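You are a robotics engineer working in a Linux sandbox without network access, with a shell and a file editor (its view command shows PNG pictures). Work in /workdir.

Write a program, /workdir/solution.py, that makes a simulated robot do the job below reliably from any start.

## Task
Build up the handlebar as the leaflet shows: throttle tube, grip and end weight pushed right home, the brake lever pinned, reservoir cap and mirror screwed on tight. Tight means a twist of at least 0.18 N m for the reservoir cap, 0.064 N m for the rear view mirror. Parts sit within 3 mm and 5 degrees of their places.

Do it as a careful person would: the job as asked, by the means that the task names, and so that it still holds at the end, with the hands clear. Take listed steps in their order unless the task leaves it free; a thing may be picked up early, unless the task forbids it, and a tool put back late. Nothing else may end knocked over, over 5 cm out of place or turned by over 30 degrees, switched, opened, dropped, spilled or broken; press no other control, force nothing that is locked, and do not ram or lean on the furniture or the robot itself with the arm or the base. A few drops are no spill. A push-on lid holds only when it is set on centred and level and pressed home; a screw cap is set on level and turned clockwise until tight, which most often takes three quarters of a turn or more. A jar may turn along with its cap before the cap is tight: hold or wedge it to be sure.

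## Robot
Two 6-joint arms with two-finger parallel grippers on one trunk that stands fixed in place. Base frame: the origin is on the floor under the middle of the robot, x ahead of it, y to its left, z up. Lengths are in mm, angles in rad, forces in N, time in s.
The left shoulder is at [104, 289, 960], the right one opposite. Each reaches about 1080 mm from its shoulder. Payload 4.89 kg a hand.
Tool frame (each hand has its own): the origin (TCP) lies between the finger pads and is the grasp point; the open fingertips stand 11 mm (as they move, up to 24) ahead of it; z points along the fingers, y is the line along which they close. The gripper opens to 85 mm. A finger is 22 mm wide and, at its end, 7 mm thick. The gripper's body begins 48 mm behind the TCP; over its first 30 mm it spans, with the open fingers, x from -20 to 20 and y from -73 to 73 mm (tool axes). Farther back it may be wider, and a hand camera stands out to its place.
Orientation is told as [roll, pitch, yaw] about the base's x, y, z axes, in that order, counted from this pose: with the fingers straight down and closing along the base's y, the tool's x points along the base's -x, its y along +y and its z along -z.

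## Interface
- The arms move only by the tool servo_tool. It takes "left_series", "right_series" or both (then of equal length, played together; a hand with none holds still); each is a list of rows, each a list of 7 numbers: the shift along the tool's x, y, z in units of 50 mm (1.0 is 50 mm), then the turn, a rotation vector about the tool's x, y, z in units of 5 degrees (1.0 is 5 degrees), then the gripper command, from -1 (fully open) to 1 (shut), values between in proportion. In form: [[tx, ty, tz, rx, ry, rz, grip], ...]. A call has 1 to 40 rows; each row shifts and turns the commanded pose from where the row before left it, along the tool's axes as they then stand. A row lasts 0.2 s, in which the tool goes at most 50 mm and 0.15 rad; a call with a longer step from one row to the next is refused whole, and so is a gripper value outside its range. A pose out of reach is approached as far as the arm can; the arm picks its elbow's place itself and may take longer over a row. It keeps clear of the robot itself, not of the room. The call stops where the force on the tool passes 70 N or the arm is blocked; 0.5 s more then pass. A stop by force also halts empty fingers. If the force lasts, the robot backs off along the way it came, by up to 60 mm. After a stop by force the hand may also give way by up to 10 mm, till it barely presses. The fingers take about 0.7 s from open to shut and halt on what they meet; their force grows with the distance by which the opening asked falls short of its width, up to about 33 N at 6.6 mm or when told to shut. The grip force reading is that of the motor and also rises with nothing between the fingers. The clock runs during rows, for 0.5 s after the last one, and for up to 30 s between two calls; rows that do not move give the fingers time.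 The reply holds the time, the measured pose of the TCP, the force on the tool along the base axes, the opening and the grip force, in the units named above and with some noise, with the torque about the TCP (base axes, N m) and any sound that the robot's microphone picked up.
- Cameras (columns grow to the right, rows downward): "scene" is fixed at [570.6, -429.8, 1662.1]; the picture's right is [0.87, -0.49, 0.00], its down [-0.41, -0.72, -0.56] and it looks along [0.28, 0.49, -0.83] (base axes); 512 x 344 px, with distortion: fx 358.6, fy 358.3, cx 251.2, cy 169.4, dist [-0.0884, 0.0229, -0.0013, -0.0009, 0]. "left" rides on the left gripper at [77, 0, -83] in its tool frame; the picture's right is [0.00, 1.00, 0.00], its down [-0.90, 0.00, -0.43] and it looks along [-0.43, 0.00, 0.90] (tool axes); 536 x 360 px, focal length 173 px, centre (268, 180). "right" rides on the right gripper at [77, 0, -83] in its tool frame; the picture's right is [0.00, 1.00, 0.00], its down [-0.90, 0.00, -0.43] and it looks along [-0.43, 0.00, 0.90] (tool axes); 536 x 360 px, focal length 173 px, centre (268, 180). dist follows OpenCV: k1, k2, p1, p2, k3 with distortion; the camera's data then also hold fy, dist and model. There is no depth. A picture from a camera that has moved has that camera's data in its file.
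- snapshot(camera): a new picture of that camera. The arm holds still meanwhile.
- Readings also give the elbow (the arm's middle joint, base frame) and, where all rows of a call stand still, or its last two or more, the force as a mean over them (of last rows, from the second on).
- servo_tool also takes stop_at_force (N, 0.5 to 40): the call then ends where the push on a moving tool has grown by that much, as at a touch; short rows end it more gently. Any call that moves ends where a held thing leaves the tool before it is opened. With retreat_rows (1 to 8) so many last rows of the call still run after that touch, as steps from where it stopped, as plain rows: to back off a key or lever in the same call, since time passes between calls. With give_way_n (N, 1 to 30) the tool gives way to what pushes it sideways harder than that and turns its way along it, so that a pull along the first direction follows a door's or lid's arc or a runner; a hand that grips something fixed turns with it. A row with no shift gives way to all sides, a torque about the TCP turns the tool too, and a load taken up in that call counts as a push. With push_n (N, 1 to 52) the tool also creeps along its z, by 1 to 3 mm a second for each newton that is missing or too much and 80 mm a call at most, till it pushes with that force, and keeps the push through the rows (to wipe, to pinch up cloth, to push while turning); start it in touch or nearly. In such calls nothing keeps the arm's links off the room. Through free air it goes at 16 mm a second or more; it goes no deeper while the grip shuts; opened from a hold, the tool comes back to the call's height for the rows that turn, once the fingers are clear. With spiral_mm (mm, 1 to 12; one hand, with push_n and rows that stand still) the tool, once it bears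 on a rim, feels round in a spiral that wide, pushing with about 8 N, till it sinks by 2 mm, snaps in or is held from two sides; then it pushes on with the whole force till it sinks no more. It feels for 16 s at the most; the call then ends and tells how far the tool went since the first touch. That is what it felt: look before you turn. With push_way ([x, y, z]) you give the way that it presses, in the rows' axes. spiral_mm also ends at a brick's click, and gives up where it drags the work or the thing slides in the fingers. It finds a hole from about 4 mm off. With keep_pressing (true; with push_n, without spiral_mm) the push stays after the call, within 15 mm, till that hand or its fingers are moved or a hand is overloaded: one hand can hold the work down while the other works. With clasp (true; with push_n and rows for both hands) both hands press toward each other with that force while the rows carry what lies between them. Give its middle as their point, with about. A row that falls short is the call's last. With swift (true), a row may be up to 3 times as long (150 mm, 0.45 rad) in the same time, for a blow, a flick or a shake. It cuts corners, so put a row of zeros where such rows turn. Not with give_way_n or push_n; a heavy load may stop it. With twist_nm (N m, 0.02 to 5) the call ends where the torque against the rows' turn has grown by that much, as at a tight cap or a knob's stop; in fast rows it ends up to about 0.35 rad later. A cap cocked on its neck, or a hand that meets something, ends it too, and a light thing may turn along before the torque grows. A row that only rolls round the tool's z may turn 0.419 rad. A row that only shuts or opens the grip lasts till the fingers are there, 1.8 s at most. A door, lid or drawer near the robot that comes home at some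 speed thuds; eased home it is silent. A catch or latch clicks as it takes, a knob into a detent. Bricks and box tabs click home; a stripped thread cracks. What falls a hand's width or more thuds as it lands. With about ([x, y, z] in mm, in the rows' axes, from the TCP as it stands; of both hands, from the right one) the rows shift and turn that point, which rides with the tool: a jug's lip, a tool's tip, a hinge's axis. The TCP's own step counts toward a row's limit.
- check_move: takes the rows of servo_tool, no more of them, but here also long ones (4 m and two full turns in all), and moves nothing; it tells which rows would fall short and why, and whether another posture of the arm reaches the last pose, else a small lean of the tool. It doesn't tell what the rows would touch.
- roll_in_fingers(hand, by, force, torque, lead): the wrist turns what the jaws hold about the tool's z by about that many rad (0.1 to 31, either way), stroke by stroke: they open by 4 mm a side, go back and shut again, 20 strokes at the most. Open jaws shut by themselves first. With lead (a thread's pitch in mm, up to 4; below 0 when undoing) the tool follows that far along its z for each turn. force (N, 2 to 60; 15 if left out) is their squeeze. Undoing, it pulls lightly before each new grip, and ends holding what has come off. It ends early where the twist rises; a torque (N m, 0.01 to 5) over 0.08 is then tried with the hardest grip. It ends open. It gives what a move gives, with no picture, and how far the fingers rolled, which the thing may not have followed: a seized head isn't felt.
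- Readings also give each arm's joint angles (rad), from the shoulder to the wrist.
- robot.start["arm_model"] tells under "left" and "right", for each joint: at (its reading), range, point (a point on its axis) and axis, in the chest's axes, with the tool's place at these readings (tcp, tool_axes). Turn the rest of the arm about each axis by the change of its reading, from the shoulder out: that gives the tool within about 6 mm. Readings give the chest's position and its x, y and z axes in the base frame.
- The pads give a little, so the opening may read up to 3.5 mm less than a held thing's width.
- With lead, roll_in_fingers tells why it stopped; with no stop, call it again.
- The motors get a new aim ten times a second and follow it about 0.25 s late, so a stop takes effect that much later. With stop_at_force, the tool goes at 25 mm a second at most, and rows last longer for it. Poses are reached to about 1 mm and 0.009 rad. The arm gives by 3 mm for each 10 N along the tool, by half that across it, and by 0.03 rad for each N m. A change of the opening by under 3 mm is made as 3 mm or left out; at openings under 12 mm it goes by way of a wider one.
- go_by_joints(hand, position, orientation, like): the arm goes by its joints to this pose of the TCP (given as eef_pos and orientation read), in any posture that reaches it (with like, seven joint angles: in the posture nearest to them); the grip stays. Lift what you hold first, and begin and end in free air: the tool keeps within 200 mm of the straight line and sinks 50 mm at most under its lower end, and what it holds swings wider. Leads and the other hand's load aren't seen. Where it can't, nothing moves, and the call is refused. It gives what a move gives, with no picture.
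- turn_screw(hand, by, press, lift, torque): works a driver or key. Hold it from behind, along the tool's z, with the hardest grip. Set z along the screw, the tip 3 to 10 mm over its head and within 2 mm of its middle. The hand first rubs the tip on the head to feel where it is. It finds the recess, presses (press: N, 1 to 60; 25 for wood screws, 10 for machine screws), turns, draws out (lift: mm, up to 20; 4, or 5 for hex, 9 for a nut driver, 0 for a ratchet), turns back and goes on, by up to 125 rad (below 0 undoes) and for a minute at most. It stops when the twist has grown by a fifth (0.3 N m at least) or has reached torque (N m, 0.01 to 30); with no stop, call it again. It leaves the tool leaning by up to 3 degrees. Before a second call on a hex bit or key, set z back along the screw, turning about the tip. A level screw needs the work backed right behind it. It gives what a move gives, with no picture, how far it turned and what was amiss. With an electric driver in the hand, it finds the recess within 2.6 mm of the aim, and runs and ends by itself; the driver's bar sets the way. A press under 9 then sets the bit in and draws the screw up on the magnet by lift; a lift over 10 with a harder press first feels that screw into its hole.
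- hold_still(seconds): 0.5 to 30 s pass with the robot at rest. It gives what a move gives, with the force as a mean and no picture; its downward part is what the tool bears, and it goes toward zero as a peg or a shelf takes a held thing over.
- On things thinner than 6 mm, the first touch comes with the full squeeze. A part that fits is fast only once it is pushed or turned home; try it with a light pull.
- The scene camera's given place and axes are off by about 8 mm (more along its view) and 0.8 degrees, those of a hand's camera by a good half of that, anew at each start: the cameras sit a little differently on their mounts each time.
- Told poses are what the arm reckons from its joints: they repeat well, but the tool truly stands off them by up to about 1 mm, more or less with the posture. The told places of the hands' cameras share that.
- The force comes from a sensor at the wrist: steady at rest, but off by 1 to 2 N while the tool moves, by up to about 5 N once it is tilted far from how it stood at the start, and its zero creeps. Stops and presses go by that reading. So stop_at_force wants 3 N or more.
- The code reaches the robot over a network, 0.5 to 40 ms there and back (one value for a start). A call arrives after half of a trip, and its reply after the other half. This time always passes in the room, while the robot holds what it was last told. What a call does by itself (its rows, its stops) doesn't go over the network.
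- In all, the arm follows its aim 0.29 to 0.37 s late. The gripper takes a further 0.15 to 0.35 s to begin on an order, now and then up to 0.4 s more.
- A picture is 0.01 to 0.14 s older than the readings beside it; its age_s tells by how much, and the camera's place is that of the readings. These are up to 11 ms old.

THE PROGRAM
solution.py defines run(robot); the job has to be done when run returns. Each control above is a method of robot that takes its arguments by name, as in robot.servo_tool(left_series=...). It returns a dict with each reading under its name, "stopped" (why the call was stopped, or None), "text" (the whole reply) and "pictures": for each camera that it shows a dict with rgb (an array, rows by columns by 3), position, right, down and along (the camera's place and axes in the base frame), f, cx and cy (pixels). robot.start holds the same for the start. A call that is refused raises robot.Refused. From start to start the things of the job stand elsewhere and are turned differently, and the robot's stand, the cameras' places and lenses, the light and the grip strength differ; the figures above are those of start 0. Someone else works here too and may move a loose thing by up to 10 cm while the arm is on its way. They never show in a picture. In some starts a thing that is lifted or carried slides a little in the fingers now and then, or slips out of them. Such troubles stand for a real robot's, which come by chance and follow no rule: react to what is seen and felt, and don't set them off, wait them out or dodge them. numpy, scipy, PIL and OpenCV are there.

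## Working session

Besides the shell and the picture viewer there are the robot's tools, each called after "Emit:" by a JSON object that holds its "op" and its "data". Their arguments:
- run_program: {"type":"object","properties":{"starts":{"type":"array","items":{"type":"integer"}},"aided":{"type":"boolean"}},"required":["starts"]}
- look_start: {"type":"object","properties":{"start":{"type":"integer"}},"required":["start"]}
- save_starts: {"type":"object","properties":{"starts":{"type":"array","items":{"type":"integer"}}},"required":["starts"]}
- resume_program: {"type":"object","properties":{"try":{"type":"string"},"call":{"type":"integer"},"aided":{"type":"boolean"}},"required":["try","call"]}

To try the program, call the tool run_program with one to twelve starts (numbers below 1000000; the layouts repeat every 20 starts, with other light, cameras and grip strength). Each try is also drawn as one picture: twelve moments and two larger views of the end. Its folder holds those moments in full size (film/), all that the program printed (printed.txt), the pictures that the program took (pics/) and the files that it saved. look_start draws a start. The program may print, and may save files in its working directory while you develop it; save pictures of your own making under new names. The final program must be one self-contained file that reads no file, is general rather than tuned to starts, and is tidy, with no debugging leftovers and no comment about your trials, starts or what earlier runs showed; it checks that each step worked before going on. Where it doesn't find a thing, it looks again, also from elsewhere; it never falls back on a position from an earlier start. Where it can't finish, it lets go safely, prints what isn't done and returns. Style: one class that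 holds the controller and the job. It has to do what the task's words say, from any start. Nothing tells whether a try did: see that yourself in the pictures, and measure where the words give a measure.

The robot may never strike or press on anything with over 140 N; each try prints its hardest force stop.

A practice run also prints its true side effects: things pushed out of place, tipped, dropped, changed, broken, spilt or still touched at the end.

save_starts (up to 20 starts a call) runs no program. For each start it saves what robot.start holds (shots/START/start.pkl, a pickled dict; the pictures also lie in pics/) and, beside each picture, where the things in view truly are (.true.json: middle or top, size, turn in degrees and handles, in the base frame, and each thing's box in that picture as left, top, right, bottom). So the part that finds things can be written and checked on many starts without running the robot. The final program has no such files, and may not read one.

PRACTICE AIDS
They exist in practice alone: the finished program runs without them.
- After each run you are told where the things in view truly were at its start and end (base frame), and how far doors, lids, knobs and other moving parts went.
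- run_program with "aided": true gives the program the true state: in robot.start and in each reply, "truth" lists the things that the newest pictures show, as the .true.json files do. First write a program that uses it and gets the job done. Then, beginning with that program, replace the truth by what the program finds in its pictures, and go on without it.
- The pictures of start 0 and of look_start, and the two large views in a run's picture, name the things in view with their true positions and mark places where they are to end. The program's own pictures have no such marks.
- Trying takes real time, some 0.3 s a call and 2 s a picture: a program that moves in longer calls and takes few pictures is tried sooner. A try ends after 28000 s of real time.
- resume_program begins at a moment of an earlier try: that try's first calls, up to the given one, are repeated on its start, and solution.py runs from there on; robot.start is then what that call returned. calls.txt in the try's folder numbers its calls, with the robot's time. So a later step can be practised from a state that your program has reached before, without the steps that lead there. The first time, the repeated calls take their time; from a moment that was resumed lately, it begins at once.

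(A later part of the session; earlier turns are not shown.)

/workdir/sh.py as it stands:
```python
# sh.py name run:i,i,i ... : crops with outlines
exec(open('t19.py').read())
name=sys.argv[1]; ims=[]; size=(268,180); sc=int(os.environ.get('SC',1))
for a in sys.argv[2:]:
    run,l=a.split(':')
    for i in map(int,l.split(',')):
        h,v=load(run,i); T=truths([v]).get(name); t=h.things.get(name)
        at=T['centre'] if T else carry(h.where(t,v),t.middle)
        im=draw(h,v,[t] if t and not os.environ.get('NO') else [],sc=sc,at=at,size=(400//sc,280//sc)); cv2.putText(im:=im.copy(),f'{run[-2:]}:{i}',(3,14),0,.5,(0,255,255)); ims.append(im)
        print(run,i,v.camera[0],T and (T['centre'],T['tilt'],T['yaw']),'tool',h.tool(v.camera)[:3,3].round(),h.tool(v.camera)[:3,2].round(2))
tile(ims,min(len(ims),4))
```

```bash
cd /workdir && cat src/g_job.py
```

```text
    # ---- Looking for things

    def survey(self):
        """Finds the board and the jig, how the cameras truly sit, and then the leaflet and the parts."""
        views = self.overview(0)
        pose = self.find_board(views)
        self.things.update({name: placed(name, pose) for name in ("board", "bench", "holders", "jig")})
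        board, jig = self.things["board"], self.things["jig"]
        mounts = [(self.mounts[hand], (5, 5, 5, 0.5, 0.5, 0.5)) for hand in HANDS]
        self.fit(views, [(board, (30, 30, 30, 0.3, 0.3, 5)), *mounts], (16, 10, 6, 3))
        jig.pose = board.pose
        for hand in HANDS:
            outward = SIDE[hand] * Y
            spot = carry(board.pose, [[-70, 0, 40]]) + 130 * outward
            for toward, side in ((Z, outward), (Z + 0.7 * outward, outward), (Z - 0.8 * X, -X),
                                 (Z - 0.5 * outward, -outward), (Z, -outward)):
                views.append(self.viewpoint(hand, spot, toward, 290, side))
            self.park(hand)
        self.fit(views, [(board, (10, 10, 10, 0.1, 0.1, 2)), *mounts], (10, 5, 3))
        jig.pose = board.pose
        self.fit(views, [(board, STEADY), (jig, (10, 10, 1, 0.1, 0.1, 3)), *mounts], (5, 3, 2, 2))
        self.things["bench"].pose = self.things["holders"].pose = board.pose
        if min(self.score(board), self.score(jig)) < FOUND:
            raise RuntimeError("the board with the jig was not found")
        views = views[:2] + views[2::2]
        self.settle(self.find_leaflet(views), views, 10, 0)
        for name in ("grip", "tube", "weight", "lever", "mirror", "cap", "diaphragm", "plate", "pin"):
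            self.scan(name, views)

    def overview(self, round_):
        """Views from high over the bench, from other places in each round."""
        views = []
        for hand in HANDS:
            self.park(OTHER[hand])
            for x, y, lean in [[(740, 190, 0)], [(700, 60, 10), (720, 380, 0)], [(620, 250, -10), (800, 280, 30)]][round_ % 3]:
                self.go(hand, shift(x, SIDE[hand] * y, 1130 - 40 * (round_ > 0)) @ twist(Y * -lean) @ DOWN)
                views.append(self.snap(hand))
        self.park(HANDS[-1])
        return views

    def scan(self, name, views):
        """Seeks a part all over the bench."""
        self.things.pop(name, None)
        board, holder = self.things["board"].pose, PARTS[name].holder
        guesses = self.search(name, views, board[:3, 3], (300, 520), 4 if name == "pin" else 5)
        if holder is not None:
            guesses.append(placed(name, board @ holder))
        return self.settle(guesses, views, 5)

    def close_views(self, points):
        """Views of some points from three sides, by the hand that is nearer to them."""
        hand = min(HANDS, key=lambda side: np.linalg.norm(self.shoulders[side] - points.mean(0)))
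        self.park(OTHER[hand])
        gap = 130 + np.ptp(points, axis=0).max() / 2
        outward = SIDE[hand] * Y
        return [self.viewpoint(hand, points, toward, gap, -X) for toward in (Z - 0.9 * X - 0.3 * outward, Z + 0.2 * X, Z + outward)]

    def locate(self, name):
        """Looks closely at a part where it was last seen, and all over the bench if it is not there. Gives the views."""
        for round_ in range(1, 7):
            if name not in self.things and not self.scan(name, self.overview(round_)):
                continue
            known = self.things.pop(name)
            middle = carry(known.pose, known.middle)
            self.things[name] = known
            views = self.close_views(self.spots(known))
            if not self.settle([placed(name, known.pose, known.slack), *self.on_jig(name, middle)], views, 5, 0):
                continue
            if self.depth_left(name) is None or self.score(self.things[name]) < FOUND:
                extent = 60 + np.ptp(cloud(name), axis=0).max()
                guesses = [self.things[name], placed(name, self.things[name].pose),
                           *self.search(name, views, middle, (extent, extent), 3)]
                if not self.settle(guesses, views, 4):
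                    del self.things[name]
                    continue
            thing = self.things[name]
            if self.depth_left(name) is not None:
                self.fit(views, [(thing, thing.slack), (self.things["jig"], STEADY), *((view, DRIFT) for view in views[1:])], (3, 2, 2))
            if np.linalg.norm(carry(thing.pose, thing.middle) - middle) < 30:
                return views
        raise RuntimeError(f"the {name} is nowhere to be seen")

    def spots(self, thing):
        points = cloud(thing.name)
        return carry(self.where(thing), points[::len(points) // 40 + 1])

    def on_jig(self, name, near):
        """Guesses at a part that is at home or on its way in, if that is near."""
        home, way = self.home(name), self.things["jig"].pose[:3, :3] @ PARTS[name].ready
        if np.linalg.norm(home[:3, 3] - near) > 260:
            return []
        way = way * (1, 1, name != "lever")
        parts = np.arange(0, np.linalg.norm(way) - 10, 8)
        rest, slack = (home @ twist(X * 2), IN_JAWS) if name == "lever" else (home, ON_BAR if name in SLID else IN_BORE)
        yaws = range(0, 360, 30 if name == "mirror" else 360)
        return [placed(name, shift(unit(way) * part) @ rest @ twist(Z * yaw), slack) for part, yaw in product(parts, yaws)]

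    def offset(self, name, pose=None):
        """How far a part is from its place, in the axes of that place, and by how many degrees it is askew."""
        error = inverse(self.home(name)) @ (self.where(self.things[name]) if pose is None else pose)
        return error[:3, 3], angle(error[:3, 1], Y) if name == "lever" else angle(error[:3, 2], Z)

    def depth_left(self, name):
        """How much farther a part that has started on its way in has to go; None if it has not started."""
        off, askew = self.offset(name)
        if name == "lever":
            return np.linalg.norm(off) if np.linalg.norm(off) < 25 and askew < 25 else None
        started = np.hypot(*off[:2]) < 6 and -5 < off[2] < np.linalg.norm(PARTS[name].ready) - 12 and askew < 25
        return off[2] if started else None

    def seated(self, name):
        off, askew = self.offset(name)
        return abs(off[2]) < 1.8 and np.hypot(*off[:2]) < (2 if name == "lever" else 3.5) and askew < 4.5

    # ---- Taking and leaving parts

    def confirm(self, thing, hand, views):
        """Takes a new view and refines a resting part's pose with it; the part must still be there."""
        views.append(self.snap(hand))
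        self.fit(views, [(thing, thing.slack), *((view, DRIFT) for view in views if view.camera != hand)], (4, 2, 2))
        if thing.counts[-1] > 8 and thing.scores[-1] < 0.5 * self.score(thing):
            raise RuntimeError(f"the {thing.name} is no longer where it was seen")

    def close_on(self, name, hand, grasp):
        self.grasp[hand] = grasp
        self.set_fingers(hand, grasp.squeeze)
        if not -3.5 < self.width(hand) - grasp.width < (11.5 if name == "grip" else 3.5):
            raise RuntimeError(f"the fingers closed to {self.width(hand)} mm on the {name}")

    def take(self, name, plan, views):
        """Goes to a part, checks that it is still there, and closes the fingers on it."""
        thing, hand, grasp = self.things[name], plan.hand, plan.grasp
        self.park(OTHER[hand])
        self.set_fingers(hand, grasp.opening)
        self.go(hand, self.backed(hand, plan.tool))
        tool, thing.pose = plan.tool, plan.tool @ inverse(grasp.pose)
        for gap in (12, 0):
            before = carry(thing.pose, thing.middle)
            self.confirm(thing, hand, views)
            tool = shift(carry(thing.pose, thing.middle) - before) @ tool
            self.slide(hand, tool @ shift(Z * -gap), stop_at_force=6)
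            if (inverse(tool) @ self.tool(hand))[2, 3] < -gap - 3:
                raise RuntimeError(f"the fingers met something before the {name}")
        self.confirm(thing, hand, views)
        self.close_on(name, hand, grasp)
        held = inverse(self.tool(hand)) @ thing.pose
        pinch = carry(held @ grasp.pose, Z * (fingertip(grasp.width) - 5))
        squared = twist(swing((held @ grasp.pose)[:3, 1], Y), pinch) @ held
        if self.depth_left(name) is None:
            self.origin = thing.pose
        thing.hand, thing.pose = hand, shift(Y * -pinch[1]) @ squared

    def lift(self, thing, away=LIFT):
        self.slide(thing.hand, shift(away) @ self.tool(thing.hand), PARTS[thing.name].pace / 3)
        self.check_hold(thing, [self.snap(thing.hand)])

    def check_hold(self, thing, views):
        """Finds how a held part lies in the fingers and, where another hand looks on, where the jig is against it."""
        hand, name = thing.hand, thing.name
        loose = [(self.things["jig"], STEADY), *((view, DRIFT) for view in views[1:])]
        if views[1:]:
            self.fit(views, loose, (7, 4, 2))
        if self.width(hand) > self.grasp[hand].width - 4:
            self.settle([placed(name, thing.pose, slack, hand) for slack in (FIRM, HELD)], views, 5, 0)
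            held, pads = self.things[name], Z * fingertip(self.width(hand))
            if held.scores[held.counts > 15].min(initial=1) < SURE:
                slips = product((0, -10, 10), (0, 8), (0, -8, 8, -20, 20, -35, 35))
                self.settle([placed(name, shift(x, 0, z) @ twist(Y * turn, pads) @ thing.pose, HELD, hand) for x, z, turn in slips],
                            views, 6, self.score(held) + 0.08)
            held = self.things[name]
            if self.score(held) > FOUND - 0.08:
                if views[1:]:
                    self.fit(views, [(held, FIRM), *loose], (2, 2))
                if gap_to(held.pose, SHAPES[name], pads + np.mgrid[-11:12:2, :1, -38:1:2].reshape(3, -1).T) < 1:
                    return
                held.pose, held.hand, held.slack = self.where(held), None, ASKEW
        raise RuntimeError(f"the {name} is not in the {hand} hand")

    def let_go(self, hand):
        """Opens the fingers off what they hold and backs the hand away."""
        thing = self.load(hand)
        if thing:
            thing.pose, thing.hand, thing.slack = self.where(thing), None, ASKEW
        if self.grasp[hand]:
            self.set_fingers(hand, self.grasp[hand].opening)
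            self.grasp[hand] = None
        self.back_off(hand)

    def backed(self, hand, tool):
        """A tool pose drawn back along the fingers, by STANDOFF where the arm reaches that."""
        poses = [tool @ shift(Z * -gap) for gap in (STANDOFF, 40, 25)]
        return next((pose for pose in poses if self.spare(hand, [pose]) > 0), poses[-1])

    def back_off(self, hand):
        self.slide(hand, self.backed(hand, self.tool(hand)), 12)

    def bring(self, thing, pose, away, tilt=None):
        """Carries a held part to where it stands off a pose by away."""
        hand, name = thing.hand, thing.name
        grasp = self.grasp[hand]._replace(pose=inverse(thing.pose))
        tool = self.roomiest(name, hand, grasp, self.stations(name, hand, grasp, pose, away, tilt), -4)[1]
        if tool is None:
            raise RuntimeError(f"the {name} cannot be set in as it lies in the fingers")
        self.go(hand, shift(away) @ tool)

    def move_over(self, name, views):
        """Lays a part down where and as it can be taken to the jig."""
        thing, options = self.things[name], PARTS[name].grasps + MAKESHIFT.get(name, [])
        places = islice(self.resting_places(name), 6) if self.plan(name, [(thing.pose, LIFT)], options) else []
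        for pose in places:
            plan = self.plan(name, [(thing.pose, LIFT), (pose, LIFT)], options)
            if plan:
                self.take(name, plan, views)
                self.lift(thing)
                self.bring(self.things[name], pose, LIFT)
                self.push(plan.hand, -Z, LIFT[2] + 4, 3)
                self.let_go(plan.hand)
                return
        raise RuntimeError(f"no hand can take the {name} as it lies")

    # ---- Setting parts in

    def push(self, hand, way, length, force, step=3):
        """Moves along a way till the push grows by force, and tells whether it did."""
        return self.slide(hand, shift(unit(way) * length) @ self.tool(hand), step, stop_at_force=force)

    def aligned(self, thing, offset):
        """The tool pose that puts a held part square to its place and off it by offset (in the jig's axes)."""
        home, pose = self.home(thing.name), self.where(thing)
        if thing.name in ROUND:
            home = frame(home[:3, 3], home[:3, 2], pose[:3, 0])
        return shift(self.things["jig"].pose[:3, :3] @ offset) @ home @ inverse(thing.pose)

    def line_up(self, name):
        """Holds a part ready before its place, watched by both cameras till it stands right."""
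        part, hand, jig = PARTS[name], self.things[name].hand, self.things["jig"]
        self.reserved[hand] = [self.aligned(self.things[name], part.ready * 0)]
        mouth = carry(jig.pose, part.home[:3, 3] + part.ready - unit(part.ready) * 8) + ring(X * 0, Z, 7, 12)
        for _ in range(3):
            across = unit(np.cross(Z, (self.tool(hand) @ CAMERA)[:3, 3] - mouth[0]))
            across *= np.sign(across @ (self.shoulders[OTHER[hand]] - mouth[0]))
            toward = jig.pose[:3, :3] @ part.watch if part.watch else across + 0.6 * Z
            views = [self.snap(hand)]
            for turn in (0, SIDE[hand] * 75) if name == "mirror" else (0,):
                with suppress(RuntimeError):
                    views.append(self.viewpoint(OTHER[hand], mouth, carry(twist(Z * turn), toward), 150))
            self.check_hold(self.things[name], views)
            goal, tool = self.aligned(self.things[name], part.ready), self.tool(hand)
            self.slide(hand, goal, 4)
            if np.linalg.norm((goal - tool)[:3, 3]) < 3 and np.linalg.norm(turn_of(inverse(tool) @ goal)) < 2:
                break
        self.reserved[hand] = []

    def feed(self, name, force, enough):
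        """Moves a held part in along its axis till it meets force, feeling round the mouth till it is in far enough."""
        thing, axis = self.things[name], self.home(name)[:3, 2]
        hand, start = thing.hand, self.tool(thing.hand)
        for aside in [X * 0, *ring(X * 0, axis, 1.3, 6)]:
            if aside.any():
                gap = (self.tool(hand) - start)[:3, 3] @ axis + 6
                self.slide(hand, shift(axis * 6) @ self.tool(hand))
                self.slide(hand, shift(axis * gap + aside) @ start)
            self.push(hand, -axis, self.offset(name)[0][2] + (-5 if name in SLID else 3), force)
            if self.offset(name)[0][2] < enough:
                return True
        return False

    def straighten(self, name):
        """Turns a held part that has started along the bar square to it, about its leading end."""
        thing = self.things[name]
        self.slide(thing.hand, self.aligned(thing, Y * -self.offset(name)[0][2]), 2)

    def start_grip(self):
        """Hangs the grip's mouth on the bar's end, lets it spring back to round and works it onto the tube.

        Once the tube is in it, it no longer gives; the hand then takes firm hold and rolls up clear of the holders.
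        """
        hand, axis = self.things["grip"].hand, self.home("grip")[:3, 2]
        if carry(self.things["grip"].pose, Z * 60)[2] > fingertip(GENTLE) - 15:
            raise RuntimeError("the grip has slid to the fingers' ends")
        self.slide(hand, self.aligned(self.things["grip"], Y * -117.7), 2, stop_at_force=3)
        self.opening[hand] = EASED
        self.follow(hand, [shift(axis * -k * k / 70) @ self.tool(hand) for k in range(12)])
        for _ in range(4):
            self.check_hold(self.things["grip"], [self.snap(hand), self.snap(OTHER[hand])])
            off = self.offset("grip")[0]
            if off[2] < 108 or np.hypot(*off[:2]) > 9:
                break
            self.straighten("grip")
            self.push(hand, -axis, 6 if off[2] > 115.5 else 13, 5, 1.5)
        self.set_fingers(hand, GENTLE)
        if self.width(hand) < EASED - 1.3:
            self.slide(hand, shift(axis * 15) @ self.tool(hand), 4)
            return False
        self.set_fingers(hand, 0)
        self.slide(hand, twist(axis * -15, self.home("grip")[:3, 3]) @ self.tool(hand), 6)
        return True

    def seat_lever(self):
        """Lays the lever's eye on the lower jaw and moves it into the corner of the perch, where the holes meet."""
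        hand, axes = self.things["lever"].hand, self.things["jig"].pose[:3, :3]
        for axis, way, force in ((2, -1, 3), (1, 1, 7), (0, -1, 4)):
            for _ in range(2):
                self.push(hand, way * axes[:, axis], abs(self.offset("lever")[0][axis]) + 4, force, 2)
                if way * self.offset("lever")[0][axis] > -1:
                    break
            if abs(self.offset("lever")[0][axis]) > 2.5:
                self.slide(hand, shift(axes @ (1, -30 - self.offset("lever")[0][1], 0.5)) @ self.tool(hand), 4)
                return False
            if axis == 2:
                self.slide(hand, shift(Z * 0.4) @ self.tool(hand))
        return True

    def set_in(self, name):
        """Carries a held part to the jig and sets it in, lining it up anew if it does not go."""
        hand = self.things[name].hand
        self.bring(self.things[name], *self.home_stop(name))
        if name == "grip":
            self.set_fingers(hand, GENTLE)
        for _ in range(3):
            self.line_up(name)
            ready = self.tool(hand)
            if name in ("grip", "lever"):
                entered = self.start_grip() if name == "grip" else self.seat_lever()
            else:
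                entered = self.feed(name, *ENTRY[name])
            if entered:
                return
            self.slide(hand, ready, 4)
        raise RuntimeError(f"the {name} does not go in")

    def push_home(self, name):
        """Pushes a held part along the bar till it stops, the last bit slowly."""
        hand, axis = self.things[name].hand, self.home(name)[:3, 2]
        if self.offset(name)[1] > 2:
            self.straighten(name)
        depth = self.offset(name)[0][2]
        if depth < 7 or not self.push(hand, -axis, depth - 5, 16):
            self.push(hand, -axis, 16, 13, 1)

    def fetch(self, name, views):
        """Takes a part from where it is, be that part way in, and brings it home."""
        thing, started = self.things[name], self.depth_left(name) is not None
        if started and name in SLID:
            plan = self.plan(name, [(thing.pose, self.home(name)[:3, 3] - thing.pose[:3, 3])], PUSHING.get(name))
        else:
            away = self.things["jig"].pose[:3, :3] @ (PARTS[name].ready * (1, 1, name != "lever")) if started else LIFT
            plan = self.plan(name, [(thing.pose, away), self.home_stop(name)])
        if plan is None:
            self.move_over(name, views)
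            return
        self.take(name, plan, views)
        if not (started and name in SLID):
            self.lift(thing, away)
            self.set_in(name)
        if name in SLID:
            self.push_home(name)
        self.let_go(plan.hand)

    def press(self, name):
        """Presses a part that has started on its way down, with shut fingertips."""
        thing, top = self.things[name], Z * cloud(name)[:, 2].max()
        spot = carry(thing.pose, top * (name != "diaphragm") + Z * 3 * (name == "diaphragm")) + Z * (fingertip(0) + 12)
        obstacles = self.obstacles("left", (name, "right"))
        tools = [(self.spare(hand, [tool]) + 5 * self.clearance(hand, [shift(Z * -14) @ tool], 0, obstacles), hand, tool)
                 for hand in HANDS for tool in (shift(spot) @ twist(Z * yaw) @ DOWN for yaw in range(0, 360, 45))]
        _, hand, tool = max(tools, key=lambda entry_: entry_[0])
        self.park(OTHER[hand])
        self.set_fingers(hand, 0)
        self.go(hand, tool)
        self.push(hand, -Z, 16 + self.depth_left(name), 12, 1.5)
        self.back_off(hand)

    # ---- Screwing parts tight

    def screw(self, name, views):
        """Takes a part that stands on its thread straight from above and turns it till it is tight."""
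        plan = self.plan(name, [(self.things[name].pose, LIFT, 0)])
        if plan is None:
            raise RuntimeError(f"no hand reaches the {name} from above")
        if name == "cap":
            self.screw_cap(plan, views)
        else:
            self.screw_mirror(plan, views)
        self.tight.add(name)

    def screw_cap(self, plan, views):
        hand, cap = plan.hand, self.things["cap"]
        self.take("cap", plan, views)
        cap.pose, cap.hand = self.home("cap"), None
        for _ in range(4):
            self.reply.update(self.robot.roll_in_fingers(hand=hand, by=8, force=25, torque=0.3, lead=2.4))
            self.opening[hand] = self.width(hand)
            if "torque" in (self.reply["stopped"] or ""):
                self.let_go(hand)
                return
        raise RuntimeError("the cap does not get tight")

    def raised(self, hand, tool):
        """A tool pose lifted over the mirror, leaning as far toward the shoulder as the arm needs to reach it."""
        axis = unit(np.cross(tool[:3, 3] - self.shoulders[hand], Z))
        poses = [shift(Z * (52 + 0.7 * lean)) @ twist(axis * lean, tool[:3, 3]) @ tool for lean in range(0, 21, 4)]
        return next((pose for pose in poses if self.spare(hand, [pose]) > 10), poses[-1])

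    def screw_mirror(self, plan, views):
        """Turns the mirror by its head in half turns; between them the open hand rises over it and rolls back."""
        hand, mirror, stem = plan.hand, self.things["mirror"], self.home("mirror")[:3, 3]
        self.take("mirror", plan, views)
        tool = self.tool(hand)
        for _ in range(12):
            room = int(np.clip(150 - self.posture(hand, tool)[1], 2, 180))
            stroke = [twist(Z * -turn, stem) @ tool for turn in range(2, room + 1, 2)]
            if self.follow(hand, stroke, twist_nm=0.12):
                self.follow(hand, [self.tool(hand) @ twist(Z * 0.2 * step) for step in (1, 2, 3, 3, 3)])
                if abs(self.reply[hand + "_moment"][2]) > 0.12:
                    self.let_go(hand)
                    return
                tool = self.tool(hand)
                continue
            tool = twist(Z * 180, stem) @ stroke[-1]
            self.set_fingers(hand, 60)
            self.slide(hand, self.raised(hand, stroke[-1]), 12)
            self.slide(hand, self.raised(hand, tool), 45)
            self.slide(hand, tool, stop_at_force=6)
            mirror.pose = inverse(tool) @ stroke[-1] @ mirror.pose
            self.close_on("mirror", hand, plan.grasp)
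        raise RuntimeError("the mirror does not get tight")

    # ---- The job

    def free(self, hand):
        """Frees a hand after a step that went wrong, laying down what it may still hold."""
        thing, self.reserved[hand] = self.load(hand), []
        if thing and self.depth_left(thing.name) is None and self.width(hand) > self.grasp[hand].width - 4:
            self.set_fingers(hand, self.grasp[hand].squeeze)
            for pose in [*islice(self.resting_places(thing.name), 3), self.origin]:
                with suppress(RuntimeError):
                    self.bring(thing, pose, LIFT)
                    break
            self.push(hand, -Z, lowest(thing.name, inverse(self.things["board"].pose) @ self.where(thing)) - BENCH + 4, 3)
        if self.grasp[hand] or self.clearance(hand, [self.tool(hand)], self.width(hand), self.obstacles(hand)) < 15:
            self.let_go(hand)

    @contextmanager
    def attempt(self):
        try:
            yield
        except (RuntimeError, self.robot.Refused) as trouble:
            print(f"Trying anew: {trouble}.")
            for hand in sorted(HANDS, key=lambda side: self.grasp[side] is not None):
                self.free(hand)
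                with suppress(RuntimeError):
                    self.park(hand)

    def lay_pin_ready(self):
        """A pin that lies behind the bar is moved to a handy place before the lever is in the way."""
        with self.attempt():
            if "pin" not in self.things or angle(self.things["pin"].pose[:3, 2], Z) > 20:
                self.move_over("pin", self.locate("pin"))

    def build(self, name):
        """Gets one part into its place, going by what it finds each time that it looks."""
        pressed = False
        for _ in range(10):
            with self.attempt():
                views = self.locate(name)
                started = self.depth_left(name) is not None
                if started and name in SCREWED - self.tight:
                    self.screw(name, views)
                elif self.seated(name):
                    self.done.add(name)
                    return
                elif started and name in ("pin", "diaphragm", "plate") and not pressed:
                    pressed = True
                    self.press(name)
                else:
                    pressed = False
                    self.fetch(name, views)
        raise RuntimeError(f"the {name} is not in its place")

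    def run(self):
        try:
            self.survey()
            for name in PARTS:
                if name == "lever":
                    self.lay_pin_ready()
                self.build(name)
        except (RuntimeError, self.robot.Refused) as trouble:
            print(f"Stopped: {trouble}. Not done: {', '.join(name for name in PARTS if name not in self.done)}.")
        for hand in HANDS:
            with suppress(RuntimeError):
                self.park(hand)
```

```bash
cd /workdir && NO=1 SC=2 timeout 100 python3 sh.py grip 062_start22:99,101,103,105,119,121,123,124,137,141,142,147
```

```text
Traceback (most recent call last):
  File "/workdir/sh.py", line 7, in <module>
    h,v=load(run,i); T=truths([v]).get(name); t=h.things.get(name)
        ~~~~^^^^^^^
  File "<string>", line 3, in load
FileNotFoundError: [Errno 2] No such file or directory: 'runs/062_start22/v099.pkl'
```

```bash
cd /workdir && ls runs/062_start22 | head -50; cat t19.py; cat dev/*.py | head -150; ls dev
```

```text
calls.txt
film
film.png
log.txt
pics
printed.txt
solution.py
v001.pkl
v002.pkl
v003.pkl
v004.pkl
v005.pkl
v006.pkl
v007.pkl
v008.pkl
v009.pkl
v010.pkl
v011.pkl
v012.pkl
v013.pkl
v014.pkl
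v015.pkl
v016.pkl
v017.pkl
v018.pkl
v019.pkl
v020.pkl
v021.pkl
v022.pkl
v023.pkl
v024.pkl
exec(open('off.py').read())
def load(run,i,n=9):
    h=Handlebar(Fake(n)); d=pickle.load(open(f'runs/{run}/v{i:03d}.pkl','rb')); st=d['state']
    h.things={k:SimpleNamespace(**t) for k,t in st['things'].items()}; h.wood=st['wood']; h.opening=st['opening']; vars(h).update(st.get('extra',{})); h.grasp={k:g and Grasp(*g) for k,g in st.get('grasp',h.grasp).items()}
    for k,p in st['mounts'].items(): h.mounts[k].pose=p
    return h,mkview(h,f'runs/{run}/v{i:03d}.pkl')
def V(h,run,i): return mkview(h,f'runs/{run}/v{i:03d}.pkl')
def why(h,name,stop,grasps=None,top=1):
  part=PARTS[name]
  for hand in HANDS:
    for gi,g in enumerate(grasps or part.grasps):
        st=h.stations(name,hand,g,*stop); best=None
        for cost,(tool,backed,away) in st[:12]:
            legs=[([tool,*h.line(hand,tool,backed,12)],g.opening),([tool,*h.line(hand,tool,away,25)],g.width)]
            gaps={k:round(min(h.clearance(hand,p,o,[(h.where(t),SHAPES[k])]) for p,o in legs),1) for k,t in h.things.items() if k!=name}
            if best is None or min(gaps.values())>best[0]: best=(min(gaps.values()),cost,tool,gaps)
        if best: print(hand[0],gi,len(st),round(best[1]),best[2][:3,2].round(1),{k:float(v) for k,v in best[3].items() if v<4})
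import numpy as np, cv2, pickle, time
from scipy.spatial.transform import Rotation as Rot

R0 = np.diag([-1.0, 1.0, -1.0])
def unit(v):
    v = np.asarray(v, float); return v / np.linalg.norm(v)
def rpy(r=0, p=0, y=0):
    return Rot.from_euler('xyz', [r, p, y], degrees=True).as_matrix() @ R0
def frame(z, x):
    z = unit(z); x = unit(np.asarray(x, float) - z * np.dot(x, z)); return np.column_stack([x, np.cross(z, x), z])
CAM = np.array([77.0, 0, -83]); CAMA = unit([-0.431, 0, 0.9024]); CAMD = unit([-0.9024, 0, -0.431])
def campose(pos, along, down):
    a = unit(along); d = unit(np.asarray(down, float) - a * np.dot(down, a))
    C = np.column_stack([np.cross(d, a), d, a]); T = np.column_stack([[0, 1, 0], CAMD, CAMA])
    R = C @ T.T
    return np.asarray(pos, float) - R @ CAM, R

class Dev:
    def __init__(s, robot):
        s.r = robot; s.last = robot.start; s.grip = {'left': -1.0, 'right': -1.0}; s.n = 0
        s.rd = dict(robot.start)
    def upd(s, o):
        s.last = o; s.rd.update({k: v for k, v in o.items() if k != 'pictures'}); return o
    def pose(s, h):
        return np.array(s.rd[h + '_eef_pos'], float), Rot.from_euler('xyz', s.rd[h + '_orientation']).as_matrix() @ R0
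    def F(s, h): return np.array(s.rd[h + '_contact_force'])
    def rows(s, h, p1, R1, step=45, ang=0.14, start=None):
        p0, Ra = start if start is not None else s.pose(h)
        if R1 is None: R1 = Ra
        rv = Rot.from_matrix(Ra.T @ R1).as_rotvec(); d = np.asarray(p1, float) - p0
        n = max(1, int(np.ceil(max(np.linalg.norm(d) / step, np.linalg.norm(rv) / ang))))
        out = []
        for i in range(n):
            Ri = Ra @ Rot.from_rotvec(rv * i / n).as_matrix()
            out.append([*(Ri.T @ d / n / 50), *(np.degrees(rv / n) / 5), s.grip[h]])
        return [[float(x) for x in r] for r in out]
    def servo(s, h, rows, **k):
        return s.upd(s.r.servo_tool(**{h + '_series': rows}, **k))
    def move(s, h, p, R=None, step=45, ang=0.14, v=True, **k):
        rows = s.rows(h, p, R, step, ang)
        for i in range(0, len(rows), 40):
            o = s.servo(h, rows[i:i + 40], **k)
            if o['stopped']: break
        q, Q = s.pose(h)
        if v: print(f"move {h} t={o['time_s']} to {np.round(p,1)} err {np.round(q-p,1)} rot {np.round(Rot.from_matrix(Q@(Q if R is None else R).T).as_rotvec(degrees=True),2)} F {s.F(h)} M {s.rd[h+'_moment']} w {s.rd[h+'_grip_width']} stop {o['stopped']}")
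        return o
    def width(s, h, w, n=1):
        s.grip[h] = float(np.clip(1 - 2 * w / 85.0, -1, 1))
        o = s.servo(h, [[0, 0, 0, 0, 0, 0, s.grip[h]]] * n)
        print('grip', h, w, s.rd[h + '_grip_width'], s.rd[h + '_finger_force'], s.F(h), o['time_s'])
        return o
    def snap(s, c, name=None):
        o = s.upd(s.r.snapshot(camera=c)); p = dict(o['pictures'][c])
        if c != 'scene': p['tcp'], p['R'] = s.pose(c); p['w'] = s.rd[c + '_grip_width']
        p['truth'] = o.get('truth')
        s.n += 1
        if name: pickle.dump(p, open(f'{name}.pkl', 'wb'))
        return p
    def look(s, h, pos, target, down, name=None):
        p, R = campose(pos, np.asarray(target, float) - pos, down)
        s.move(h, p, R); return s.snap(h, name)
def run(robot):
    d = Dev(robot)
    print([m for m in dir(robot) if not m.startswith('_')])
    print(robot.start.get('truth'))
    p, R = d.pose('left'); d.move('left', [560, 480, 1100], rpy())
    print(d.last['text']); print(d.last.keys(), d.last['pictures'].keys())
    # leaflet
    d.move('right', [750, -30, 1100], rpy())
    for i, (pos, tg) in enumerate([([830, -30, 1080], [1080, -30, 850]), ([900, -30, 1050], [1080, -30, 880])]):
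        d.look('right', np.array(pos, float), tg, [1, 0, 1], f'leaf{i}')
    d.move('right', [820, -30, 1000], rpy()); d.snap('right', 'top0')
    print(d.last['text'])
    d.move('right', [820, 30, 930], rpy()); d.snap('right', 'top1')
    d.snap('scene', 'scene')
def run(robot):
    d = D2(robot); B = np.array([804, -30, 754.]); h = 'right'; R = rpy(0, 0, -90); L = 'left'
    p, Q = d.pose(h)
    d.go(h, p + [0, -6, 0], None, step=2, stop_at_force=14); d.say(h, 'pull'); d.truth('grip tube')
    d.go(h, p + [0, 6, 0], None, step=2, stop_at_force=35); d.say(h, 'push'); d.truth('grip tube')
    p, Q = d.pose(h)
    d.go(h, p + [0, -6, 0], None, step=2, stop_at_force=14); d.say(h, 'pull'); d.truth('grip tube')
    d.width(h, 55); d.go(h, d.pose(h)[0] - 60 * Q[:, 2] + [0, 0, 20]); d.truth('grip tube handlebar'); d.say(L, 'hold')
    d.go(h, B + [-115, -112, 120], R); d.go(h, B + [-115, -112, 50], R); d.go(h, B + [-115, -112, 34], R); d.width(h, 0); d.say(h, 'gripped')
    d.go(h, B + [-115, -112, 110], R); c = d.truth('weight'); off = d.pose(h)[0] - B - c; print(off)
    d.go(h, B + [-115, -180, 110], R); g = d.truth('grip'); ax = np.array([g[0], 0, 80.3])
    d.go(h, B + ax + [0, -160, 0] + off, R); d.say(h, 'pre'); d.snap(h, 'w1')
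    for y in [-150, -144, -138, -132, -126, -122, -119, -116, -113, -110]:
        d.go(h, B + ax + [0, y, 0] + off, R, step=3, stop_at_force=30); d.say(h, 'slide'); d.truth('weight')
        if d.last['stopped']: break
    p, Q = d.pose(h); d.snap(h, 'w2')
    d.go(h, p + [0, -6, 0], None, step=2, stop_at_force=14); d.say(h, 'pull'); d.truth('weight')
    d.go(h, p + [0, 6, 0], None, step=2, stop_at_force=35); d.say(h, 'push'); d.truth('weight')
    d.width(h, 55); d.go(h, d.pose(h)[0] + [0, 0, 80]); d.truth('weight handlebar')
def run(robot):
    d = D2(robot); B = np.array([804, -30, 754.]); h = 'right'; R = rpy(0, 0, -90); L = 'left'
    d.go(h, B + [1, -131, 92], R); d.width(h, 0); d.say(h, 'gripped'); d.truth('weight')
    p, Q = d.pose(h)
    d.go(h, p + [0, -4, 0], None, step=2, stop_at_force=10); d.say(h, 'pull'); d.truth('weight grip tube')
    for f in (10, 20, 30, 40):
        d.still(h, 8, push_n=f, push_way=[1, 0, 0]); d.say(h, f'push {f}'); print(d.last['text'][-400:]); d.truth('weight grip tube'); d.say(L, 'hold')
    d.still(h, 2); d.say(h, 'rest')
    p, Q = d.pose(h)
    d.go(h, p + [0, -2, 0], None, step=2); d.say(h, 'pull'); d.truth('weight')
    d.go(h, p + [0, -5, 0], None, step=2, stop_at_force=10); d.say(h, 'pull'); d.truth('weight')
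    d.still(h, 8, push_n=30, push_way=[1, 0, 0]); d.say(h, f'push {f}')
    d.width(h, 55); d.go(h, d.pose(h)[0] + [0, 0, 80]); d.truth('weight handlebar grip tube')
    d.go(h, B + [1, -60, 88], R); d.width(h, 0); d.say(h, 'gripped grip'); p, Q = d.pose(h)
    d.go(h, p + [0, -3, 0], None, step=2, stop_at_force=10); d.say(h, 'pull'); d.truth('weight grip tube')
    d.still(h, 8, push_n=35, push_way=[1, 0, 0]); d.say(h, f'push'); d.truth('weight grip tube')
    d.width(h, 55); d.go(h, d.pose(h)[0] + [0, 0, 80]); d.truth('weight handlebar grip tube')
def run(robot):
    d = D2(robot); B = np.array([804, -30, 754.]); h = 'right'; L = 'left'
    d.width(L, 55); d.go(L, B + [0, 156, 200]); d.go(L, B + [-200, 400, 300]); d.truth('handlebar')
    R = rpy(0, 0, -90 + 15); g = np.array([113.4, -212, 30]); hole = np.array([95, -165, 16.]); off = g - hole
    d.go(h, B + [113, -212, 160], R); d.width(h, 30); d.go(h, B + g + [0, 0, 30], R); d.go(h, B + g, R); d.width(h, 0); d.say(h, 'gripped'); d.truth('lever'); d.snap(h, 'l0')
    d.go(h, B + g + [0, 0, 90], R); d.truth('lever'); d.snap(h, 'l1')
    d.go(h, B + off + [41, 20, 110], R); d.go(h, B + off + [41, 20, 86], R); d.say(h, 'above'); d.snap(h, 'l2')
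    d.go(h, B + off + [41, 20, 76], R, step=1, stop_at_force=3); d.say(h, 'touch'); d.truth('lever'); d.snap(h, 'l3')
    z = d.pose(h)[0][2] - B[2] - off[2] + 0.3
    for y in (26, 30, 36, 44, 50, 56):
        d.go(h, B + off + [41, y, z], R, step=2, stop_at_force=6); d.say(h, 'slide'); d.truth('lever')
        if d.last['stopped']: break
    p = d.pose(h)[0]; d.snap(h, 'l4')
    for v in ([0, 0, 6], [0, 0, -6], [-6, 0, 0], [6, 0, 0]):
        d.go(h, p + v + [0, -1, 0], R, step=1, stop_at_force=4); d.say(h, f'probe {v}'); d.truth('lever'); d.go(h, p + [0, -1, 0], R)
    d.go(h, B + off + [41, 46, z], R); d.go(h, B + off + [41, 50, z], R); d.say(h, 'in'); d.snap(h, 'l5')
    d.width(h, 25); d.truth('lever'); d.snap(h, 'l6'); d.go(h, d.pose(h)[0] + [0, 0, 50], R); d.truth('lever'); d.still(h, 40); d.truth('lever')
    d.go(h, B + [41, -27, 125], rpy(0, 0, -90)); d.snap(h, 'l7')
def run(robot):
    d = D2(robot); B = np.array([804, -30, 754.]); h = 'right'; L = 'left'
    R = rpy(0, -15, 0); print(R[:, 2]); head = np.array([170, -85, 14.]); off = -19 * R[:, 2]
    d.go(h, B + [41, -27, 170], rpy(0, 0, -90)); d.go(h, B + head + off + [0, 0, 100], R); d.width(h, 30); d.go(h, B + head + off + [0, 0, 30], R); d.snap(h, 'p0'); d.go(h, B + head + off, R); d.width(h, 0); d.say(h, 'gripped'); d.truth('pin'); d.snap(h, 'p1')
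    d.go(h, B + head + off + [0, 0, 140], R); d.truth('pin'); d.snap(h, 'p2')
    tip = off + [0, 0, 28]
    d.go(h, B + tip + [43, 51.5, 120], R); d.go(h, B + tip + [43, 51.5, 92], R); d.snap(h, 'p3'); d.say(h, 'above'); d.truth('pin')
    d.still(h, 10, push_n=12, spiral_mm=5, push_way=[float(x) for x in R.T @ [0, 0, -1]]); d.say(h, 'spiral'); print(d.last['text'][:400]); d.truth('pin lever'); d.snap(h, 'p4')
    d.width(h, 24); d.truth('pin lever'); d.go(h, d.pose(h)[0] + [0, 0, 25]); d.snap(h, 'p5'); d.width(h, 0)
    d.go(h, B + [41, 50, 140], rpy()); d.go(h, B + [41, 50, 110], rpy(), stop_at_force=12); d.say(h, 'pressed'); d.truth('pin lever')
    d.go(h, B + [41, 50, 200], rpy()); d.snap(h, 'p6'); d.go(h, B + [-250, -300, 300], rpy())
    h = L; R = rpy(); d.go(h, B + [-27, 279, 120], R); d.width(h, 60); d.go(h, B + [-27, 279, 50], R); d.snap(h, 'd0'); d.go(h, B + [-27, 279, 25.5], R)
    for w in (43, 39, 36, 33, 30, 27, 24, 20, 50): d.width(h, w, 2); d.snap(h, f'dw{w}')
    d.truth('diaph')
def run(robot):
    d = D2(robot); B = np.array([804, -30, 754.]); h = 'right'; L = 'left'
    p, R = d.pose(h)
    d.go(h, p + [3, -3, 0], R); d.go(h, p + [3, 8, 0], R, step=1, stop_at_force=4); d.say(h, 'back wall'); p = d.pose(h)[0]
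    d.go(h, p + [-8, 0, 0], R, step=1, stop_at_force=4); d.say(h, 'side wall'); d.truth('lever')
    d.width(h, 25); d.truth('lever'); d.go(h, d.pose(h)[0] + [0, 0, 50], R)
    d.go(h, B + [41 - 4.3, -27 + 4.3, 118], rpy(0, 0, -90)); d.snap(h, 'l7')
base.py
e1.py
e10.py
e11.py
e12.py
e13.py
e14.py
e15.py
e16.py
e17.py
e18.py
e19.py
e2.py
e20.py
e21.py
e22.py
e23.py
e24.py
e25.py
e3.py
e4.py
e5.py
e6.py
e7.py
e8.py
e9.py
kin.py
mot.py
tail.py
tail1.py
vis0.py
x1.py
x2.py
x3.py
```

```bash
cd /workdir && cat runs/062_start22/log.txt | cut -c1-170 | head -80; cat dev/tail.py; cat go.sh mk.sh res.py l.sh
```

```text
[8 v3 174s] grip locate at [-95.7 230.5  31.7] tilt 90 s.70/133,.73/134,.73/113 ERR [-0.7  0.3  0.9] tilt 90
[12 v4 183s] grip confirm at [-95.6 230.6  31.7] tilt 90 s.72/127,.74/135,.72/111,.69/113 ERR [-0.5  0.3  0.9] tilt 90
[14 v5 186s] grip confirm at [-95.4 230.5  31.6] tilt 90 s.70/132,.71/133,.70/112,.71/113,.65/139 ERR [-0.3  0.3  0.9] tilt 90
[16 v6 187s] grip confirm at [-95.3 230.5  31.7] tilt 90 s.67/132,.68/135,.66/112,.72/112,.69/139,.69/145 ERR [-0.3  0.3  1. ] tilt 90
[17 v6 189s] grip take at [-94.5 230.7  31.9] tilt 90 s.67/132,.68/135,.66/112,.72/112,.69/139,.69/145 l w6.5 F[2.2 0.9 4.2]
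[28 v8 202s] grip let_go at [-94.1 230.9  32.3] tilt 91 s.67/132,.68/135,.66/112,.72/112,.69/139,.69/145
[34 v11 211s] grip locate at [-95.4 230.7  31.6] tilt 90 s.71/129,.75/134,.74/113 ERR [-0.3  0.5  0.8] tilt 90
[38 v12 220s] grip confirm at [-95.3 230.7  31.7] tilt 90 s.68/134,.76/132,.74/113,.63/102 ERR [-0.3  0.5  0.9] tilt 90
[40 v13 223s] grip confirm at [-95.2 230.7  31.8] tilt 90 s.67/133,.76/134,.70/114,.68/101,.65/120 ERR [-0.1  0.5  1. ] tilt 90
[42 v14 224s] grip confirm at [-95.1 230.7  31.8] tilt 90 s.69/129,.75/134,.69/114,.69/101,.66/116,.69/126 ERR [-0.1  0.4  1.1] tilt 90
[43 v14 226s] grip take at [-96.6 230.7  36.2] tilt 90 s.69/129,.75/134,.69/114,.69/101,.66/116,.69/126 l w6.5 F[1.5 0.5 5.2]
[54 v16 239s] grip let_go at [-97.4 230.4  37.4] tilt 90 s.69/129,.75/134,.69/114,.69/101,.66/116,.69/126
[60 v19 248s] grip locate at [-95.5 230.5  31.9] tilt 90 s.73/129,.78/134,.75/111 ERR [-0.4  1.3  0.1] tilt 90
[64 v20 254s] grip confirm at [-95.5 230.5  32. ] tilt 90 s.74/126,.77/130,.73/112,.52/113 ERR [-0.4  1.2  0.3] tilt 90
[66 v21 257s] grip confirm at [-95.5 230.5  32.1] tilt 90 s.71/130,.77/133,.72/113,.52/115,.46/126 ERR [-0.4  1.2  0.4] tilt 90
[68 v22 259s] grip confirm at [-95.4 230.4  32.2] tilt 90 s.73/126,.77/130,.72/112,.53/113,.47/126,.52/136 ERR [-0.4  1.2  0.5] tilt 90
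[69 v22 261s] grip take at [-95.4 230.2  32.3] tilt 90 s.73/126,.77/130,.72/112,.53/113,.47/126,.52/136 l w4.2 F[-0.6  1.7  2. ]
[80 v24 274s] grip let_go at [-95.6 229.9  32.3] tilt 90 s.73/126,.77/130,.72/112,.53/113,.47/126,.52/136

import pickle, time, base64, zlib, traceback
np.set_printoptions(precision=1, suppress=True, linewidth=200)
NAMES={'throttle tube':'tube','rubber grip':'grip','bar end weight':'weight','brake lever':'lever','pivot pin':'pin','rubber diaphragm':'diaphragm','diaphragm plate':'plate','reservoir cap':'cap','rear view mirror':'mirror','handlebar leaflet':'leaflet','handlebar':'jig'}
class Spy:
    def __init__(s, robot): s.r = robot; s.start = robot.start; s.Refused = robot.Refused; s.n = 0; s.truth = {}
    def __getattr__(s, k):
        def f(**a):
            o = getattr(s.r, k)(**a); s.n += 1; s.last = o
            if k == 'snapshot':
                for t in o.get('truth') or []:
                    if t['name'] in NAMES: s.truth[NAMES[t['name']]] = (s.n, t)
            else: s.moved = s.n
            return o
        return f
LOG = open('log.txt', 'w')
def log(*a): LOG.write(' '.join(str(x) for x in a) + '\n'); LOG.flush()
def mid(name, pose):
    P = np.vstack([p.points for p in SHAPES[name]]); return carry(pose, (P.min(0) + P.max(0)) / 2)
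class Dev(Handlebar):
    cur = None; nv = 0
    def state(s):
        return dict(things={k: dict(vars(t)) for k, t in s.things.items()}, mounts={k: m.pose for k, m in s.mounts.items()}, wood=s.wood, opening=dict(s.opening),
                    extra={k: v for k, v in vars(s).items() if k in ('tight', 'done', 'origin')}, grasp={k: g and tuple(g) for k, g in s.grasp.items()})
    def restore(s, d):
        s.things = {k: SimpleNamespace(**t) for k, t in d['things'].items()}; s.wood = d['wood']; s.opening = d['opening']; s.done = set(BEFORE()); vars(s).update(d.get('extra', {}))
        for k, p in d['mounts'].items(): s.mounts[k].pose = p
    def snap(s, hand):
        v = super().snap(hand); s.nv += 1
        pickle.dump(dict(rgb=v.rgb.astype(np.uint8), camera=hand, state=s.state(), cur=s.cur, reply={**{k: x for k, x in s.reply.items() if k not in ('pictures', 'text', 'arm_model')}, 'truth': s.robot.last.get('truth')}), open(f'v{s.nv:03d}.pkl', 'wb'))
        return v
    def follow(s, hand, poses, **k):
        r = super().follow(hand, poses, **k); t = s.reply.get('text', '')
        if (r and 'by as much as was asked' not in r and 'grew by the amount' not in r) or 'reach' in t or 'sound' in t or 'short' in t or 'leant' in t: log(f'[{s.robot.n}] STOP', hand, r, '|', [l for l in t.split('\n') if 'leant' in l or 'reach' in l or 'sound' in l or 'short' in l])
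        e = (s.tool(hand) - poses[-1])[:3, 3]
        if not r and np.linalg.norm(e) > 3 and 'stop_at_force' not in k: log(f'[{s.robot.n}] MISS', hand, e, len(poses), )
        return r
    def let_go(s, hand):
        if s.cur == 'mirror': log('   F', s.force(hand), np.array(s.reply[hand + '_moment']).round(2).tolist())
        super().let_go(hand)
    def note(s, tag):
        t = s.things.get(s.cur); o = f"[{s.robot.n} v{s.nv} {s.reply['time_s']:.0f}s] {s.cur} {tag}"
        if t is not None and 'jig' in s.things:
            off, askew = s.offset(s.cur)
            o += f" off {off} {askew:.1f}" if np.linalg.norm(off) < 170 and (t.hand or s.depth_left(s.cur) is not None) else f" at {mid(s.cur, s.where(t)) - s.things['board'].pose[:3, 3]} tilt {angle(s.where(t)[:3, 2], Z):.0f}"
            if hasattr(t, 'scores'): o += ' s' + ','.join(f'{x:.2f}/{c:.0f}'[1:] for x, c in zip(t.scores, t.counts))
            if t.hand: o += f" {t.hand[0]} w{s.width(t.hand)} F{s.force(t.hand)}"
            n, tr = s.robot.truth.get(s.cur, (-1, None))
            if n > s.robot.moved: o += f" ERR {mid(s.cur, s.where(t)) - tr['centre']} tilt {tr['tilt']}"
        log(o)
    def build(s, name):
        if name == TO: raise RuntimeError('dev stop')
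        s.cur = name; pickle.dump((s.robot.moved, s.state()), open(f'state_{name}.pkl', 'wb')); t = time.process_time()
        try: return super().build(name)
        finally: log(f'== {name} cpu {time.process_time() - t:.0f}')
    def lay_pin_ready(s):
        if FROM in list(PARTS)[3:]: return
        s.cur = 'pin'; pickle.dump((s.robot.moved, s.state()), open('state_lay.pkl', 'wb')); super().lay_pin_ready()
def wrap(k):
    f = getattr(Dev, k)
    def g(s, *a, **kw):
        try: r = f(s, *a, **kw)
        except RuntimeError as e: s.note(f'{k} FAILED {e}'); raise
        s.note(k + (f' {r}' if isinstance(r, (bool, np.bool_)) else '')); return r
    setattr(Dev, k, g)
for k in 'locate confirm take check_hold line_up push feed move_over let_go scan ease_grip seat_lever start_grip press screw_cap screw_mirror free nudge straighten'.split():
    if hasattr(Handlebar, k): wrap(k)
STATE = None
FROM = None
TO = None
def BEFORE(): return list(PARTS)[:list(PARTS).index(FROM.replace('lay', 'lever'))]
def run(robot):
    h = Dev(Spy(robot)); h.robot.moved = 0
    try:
        if STATE is None: h.run()
        else:
            h.restore(pickle.loads(zlib.decompress(base64.b64decode(STATE)))); h.survey = lambda: None
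            build = h.build; skip = BEFORE()
            h.build = lambda name: skip.remove(name) if name in skip else build(name)
            h.run()
    except Exception: log(traceback.format_exc()); print('CRASH', traceback.format_exc()[-300:])
#!/bin/bash
# go.sh [TO] : apply /tmp/e.py (if present), dev build; a failed edit leaves a solution that stops at once
cd /workdir; echo 'def run(robot): print("BUILD FAILED")' > solution.py
if [ -f /tmp/e.py ]; then PYTHONPATH=. python3 /tmp/e.py || exit 1; mv /tmp/e.py /tmp/e_last.py; fi
./mk.sh dev/tail.py; [ -n "$1" ] && echo "TO='$1'" >> solution.py
(cd /tmp && python3 -c "exec(open('/workdir/solution.py').read())") && echo BUILT $(date +%H:%M)
#!/bin/bash
# mk.sh [tail]
cd /workdir; cat src/[a-y]_*.py > lib.py; cat lib.py ${1:-src/z_run.py} > solution.py
# res.py run_dir part : dev solution that resumes at a part's start
import sys,pickle,zlib,base64,subprocess,os
subprocess.run(['./mk.sh','dev/tail.py']); d=sys.argv[1]
n,st=pickle.load(open(f'runs/{d}/state_{sys.argv[2]}.pkl','rb'))
s=open('solution.py').read().replace("STATE = None","STATE = %r"%base64.b64encode(zlib.compress(pickle.dumps(st))).decode()).replace("FROM = None","FROM = %r"%sys.argv[2])
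s=s.replace("lens = robot.start[\"pictures\"][\"left\"]","lens = dict(f=172.8,cx=268,cy=180)").replace('robot.start["arm_model"][hand]["point"][0]','(60,SIDE[hand]*420,0)')
s+=''.join(open(f).read() for f in sys.argv[3:])
open('solution.py','w').write(s); print('own call',n); os.system(f"wc -l runs/{d}/calls.txt")
#!/bin/bash
# l.sh run grep [cut] : short log
cd /workdir; grep -v '^  \|scan True\|confirm at\|^Traceback' runs/$1/log.txt | grep -E "${2:-.}" | grep -v 'let_go\| free \|move_over at' | sed -E 's/ +/ /g; s/\[ /[/g; s/\. / /g; s/\.\]/]/g; s/ \]/]/g; s/^\[[0-9]+ (v[0-9]+) [0-9]+s\]/\1/; s/; the commanded pose.*//; s/check_hold/hold/' | cut -c1-${3:-130}
```

```bash
cd /workdir && NO=1 SC=2 timeout 100 python3 sh.py grip 062_start22:5,6,7,8,13,14,15,16,21,22,23,24
```

```text
062_start22 5 l ([709.0, 101.0, 786.0], 90, -123.0) tool [719.  18. 806.] [ 0.12  0.71 -0.7 ]
062_start22 6 l ([709.0, 101.0, 786.0], 90, -123.0) tool [720.  27. 798.] [ 0.12  0.71 -0.69]
062_start22 7 l ([707.0, 100.0, 826.0], 90, -29.0) tool [720.  26. 838.] [ 0.12  0.71 -0.69]
062_start22 8 l ([707.0, 101.0, 827.0], 90, 10.0) tool [720.  27. 839.] [ 0.13  0.72 -0.68]
062_start22 13 l ([709.0, 101.0, 786.0], 90, 179.0) tool [714.  16. 805.] [ 0.26  0.85 -0.46]
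062_start22 14 l ([709.0, 101.0, 786.0], 90, 179.0) tool [716.  24. 800.] [ 0.26  0.85 -0.46]
062_start22 15 l ([708.0, 101.0, 826.0], 89, -172.0) tool [717.  25. 840.] [ 0.26  0.85 -0.45]
062_start22 16 l ([709.0, 100.0, 826.0], 90, -173.0) tool [717.  24. 841.] [ 0.27  0.85 -0.45]
062_start22 21 l ([709.0, 100.0, 787.0], 90, -180.0) tool [673. 158. 828.] [ 0.64  0.01 -0.77]
062_start22 22 l ([709.0, 100.0, 787.0], 90, -180.0) tool [682. 158. 819.] [ 0.64  0.01 -0.77]
062_start22 23 l ([709.0, 100.0, 826.0], 90, 180.0) tool [682. 158. 859.] [ 0.64  0.   -0.77]
062_start22 24 l ([710.0, 100.0, 827.0], 90, 180.0) tool [682. 158. 860.] [ 0.64  0.   -0.77]
```

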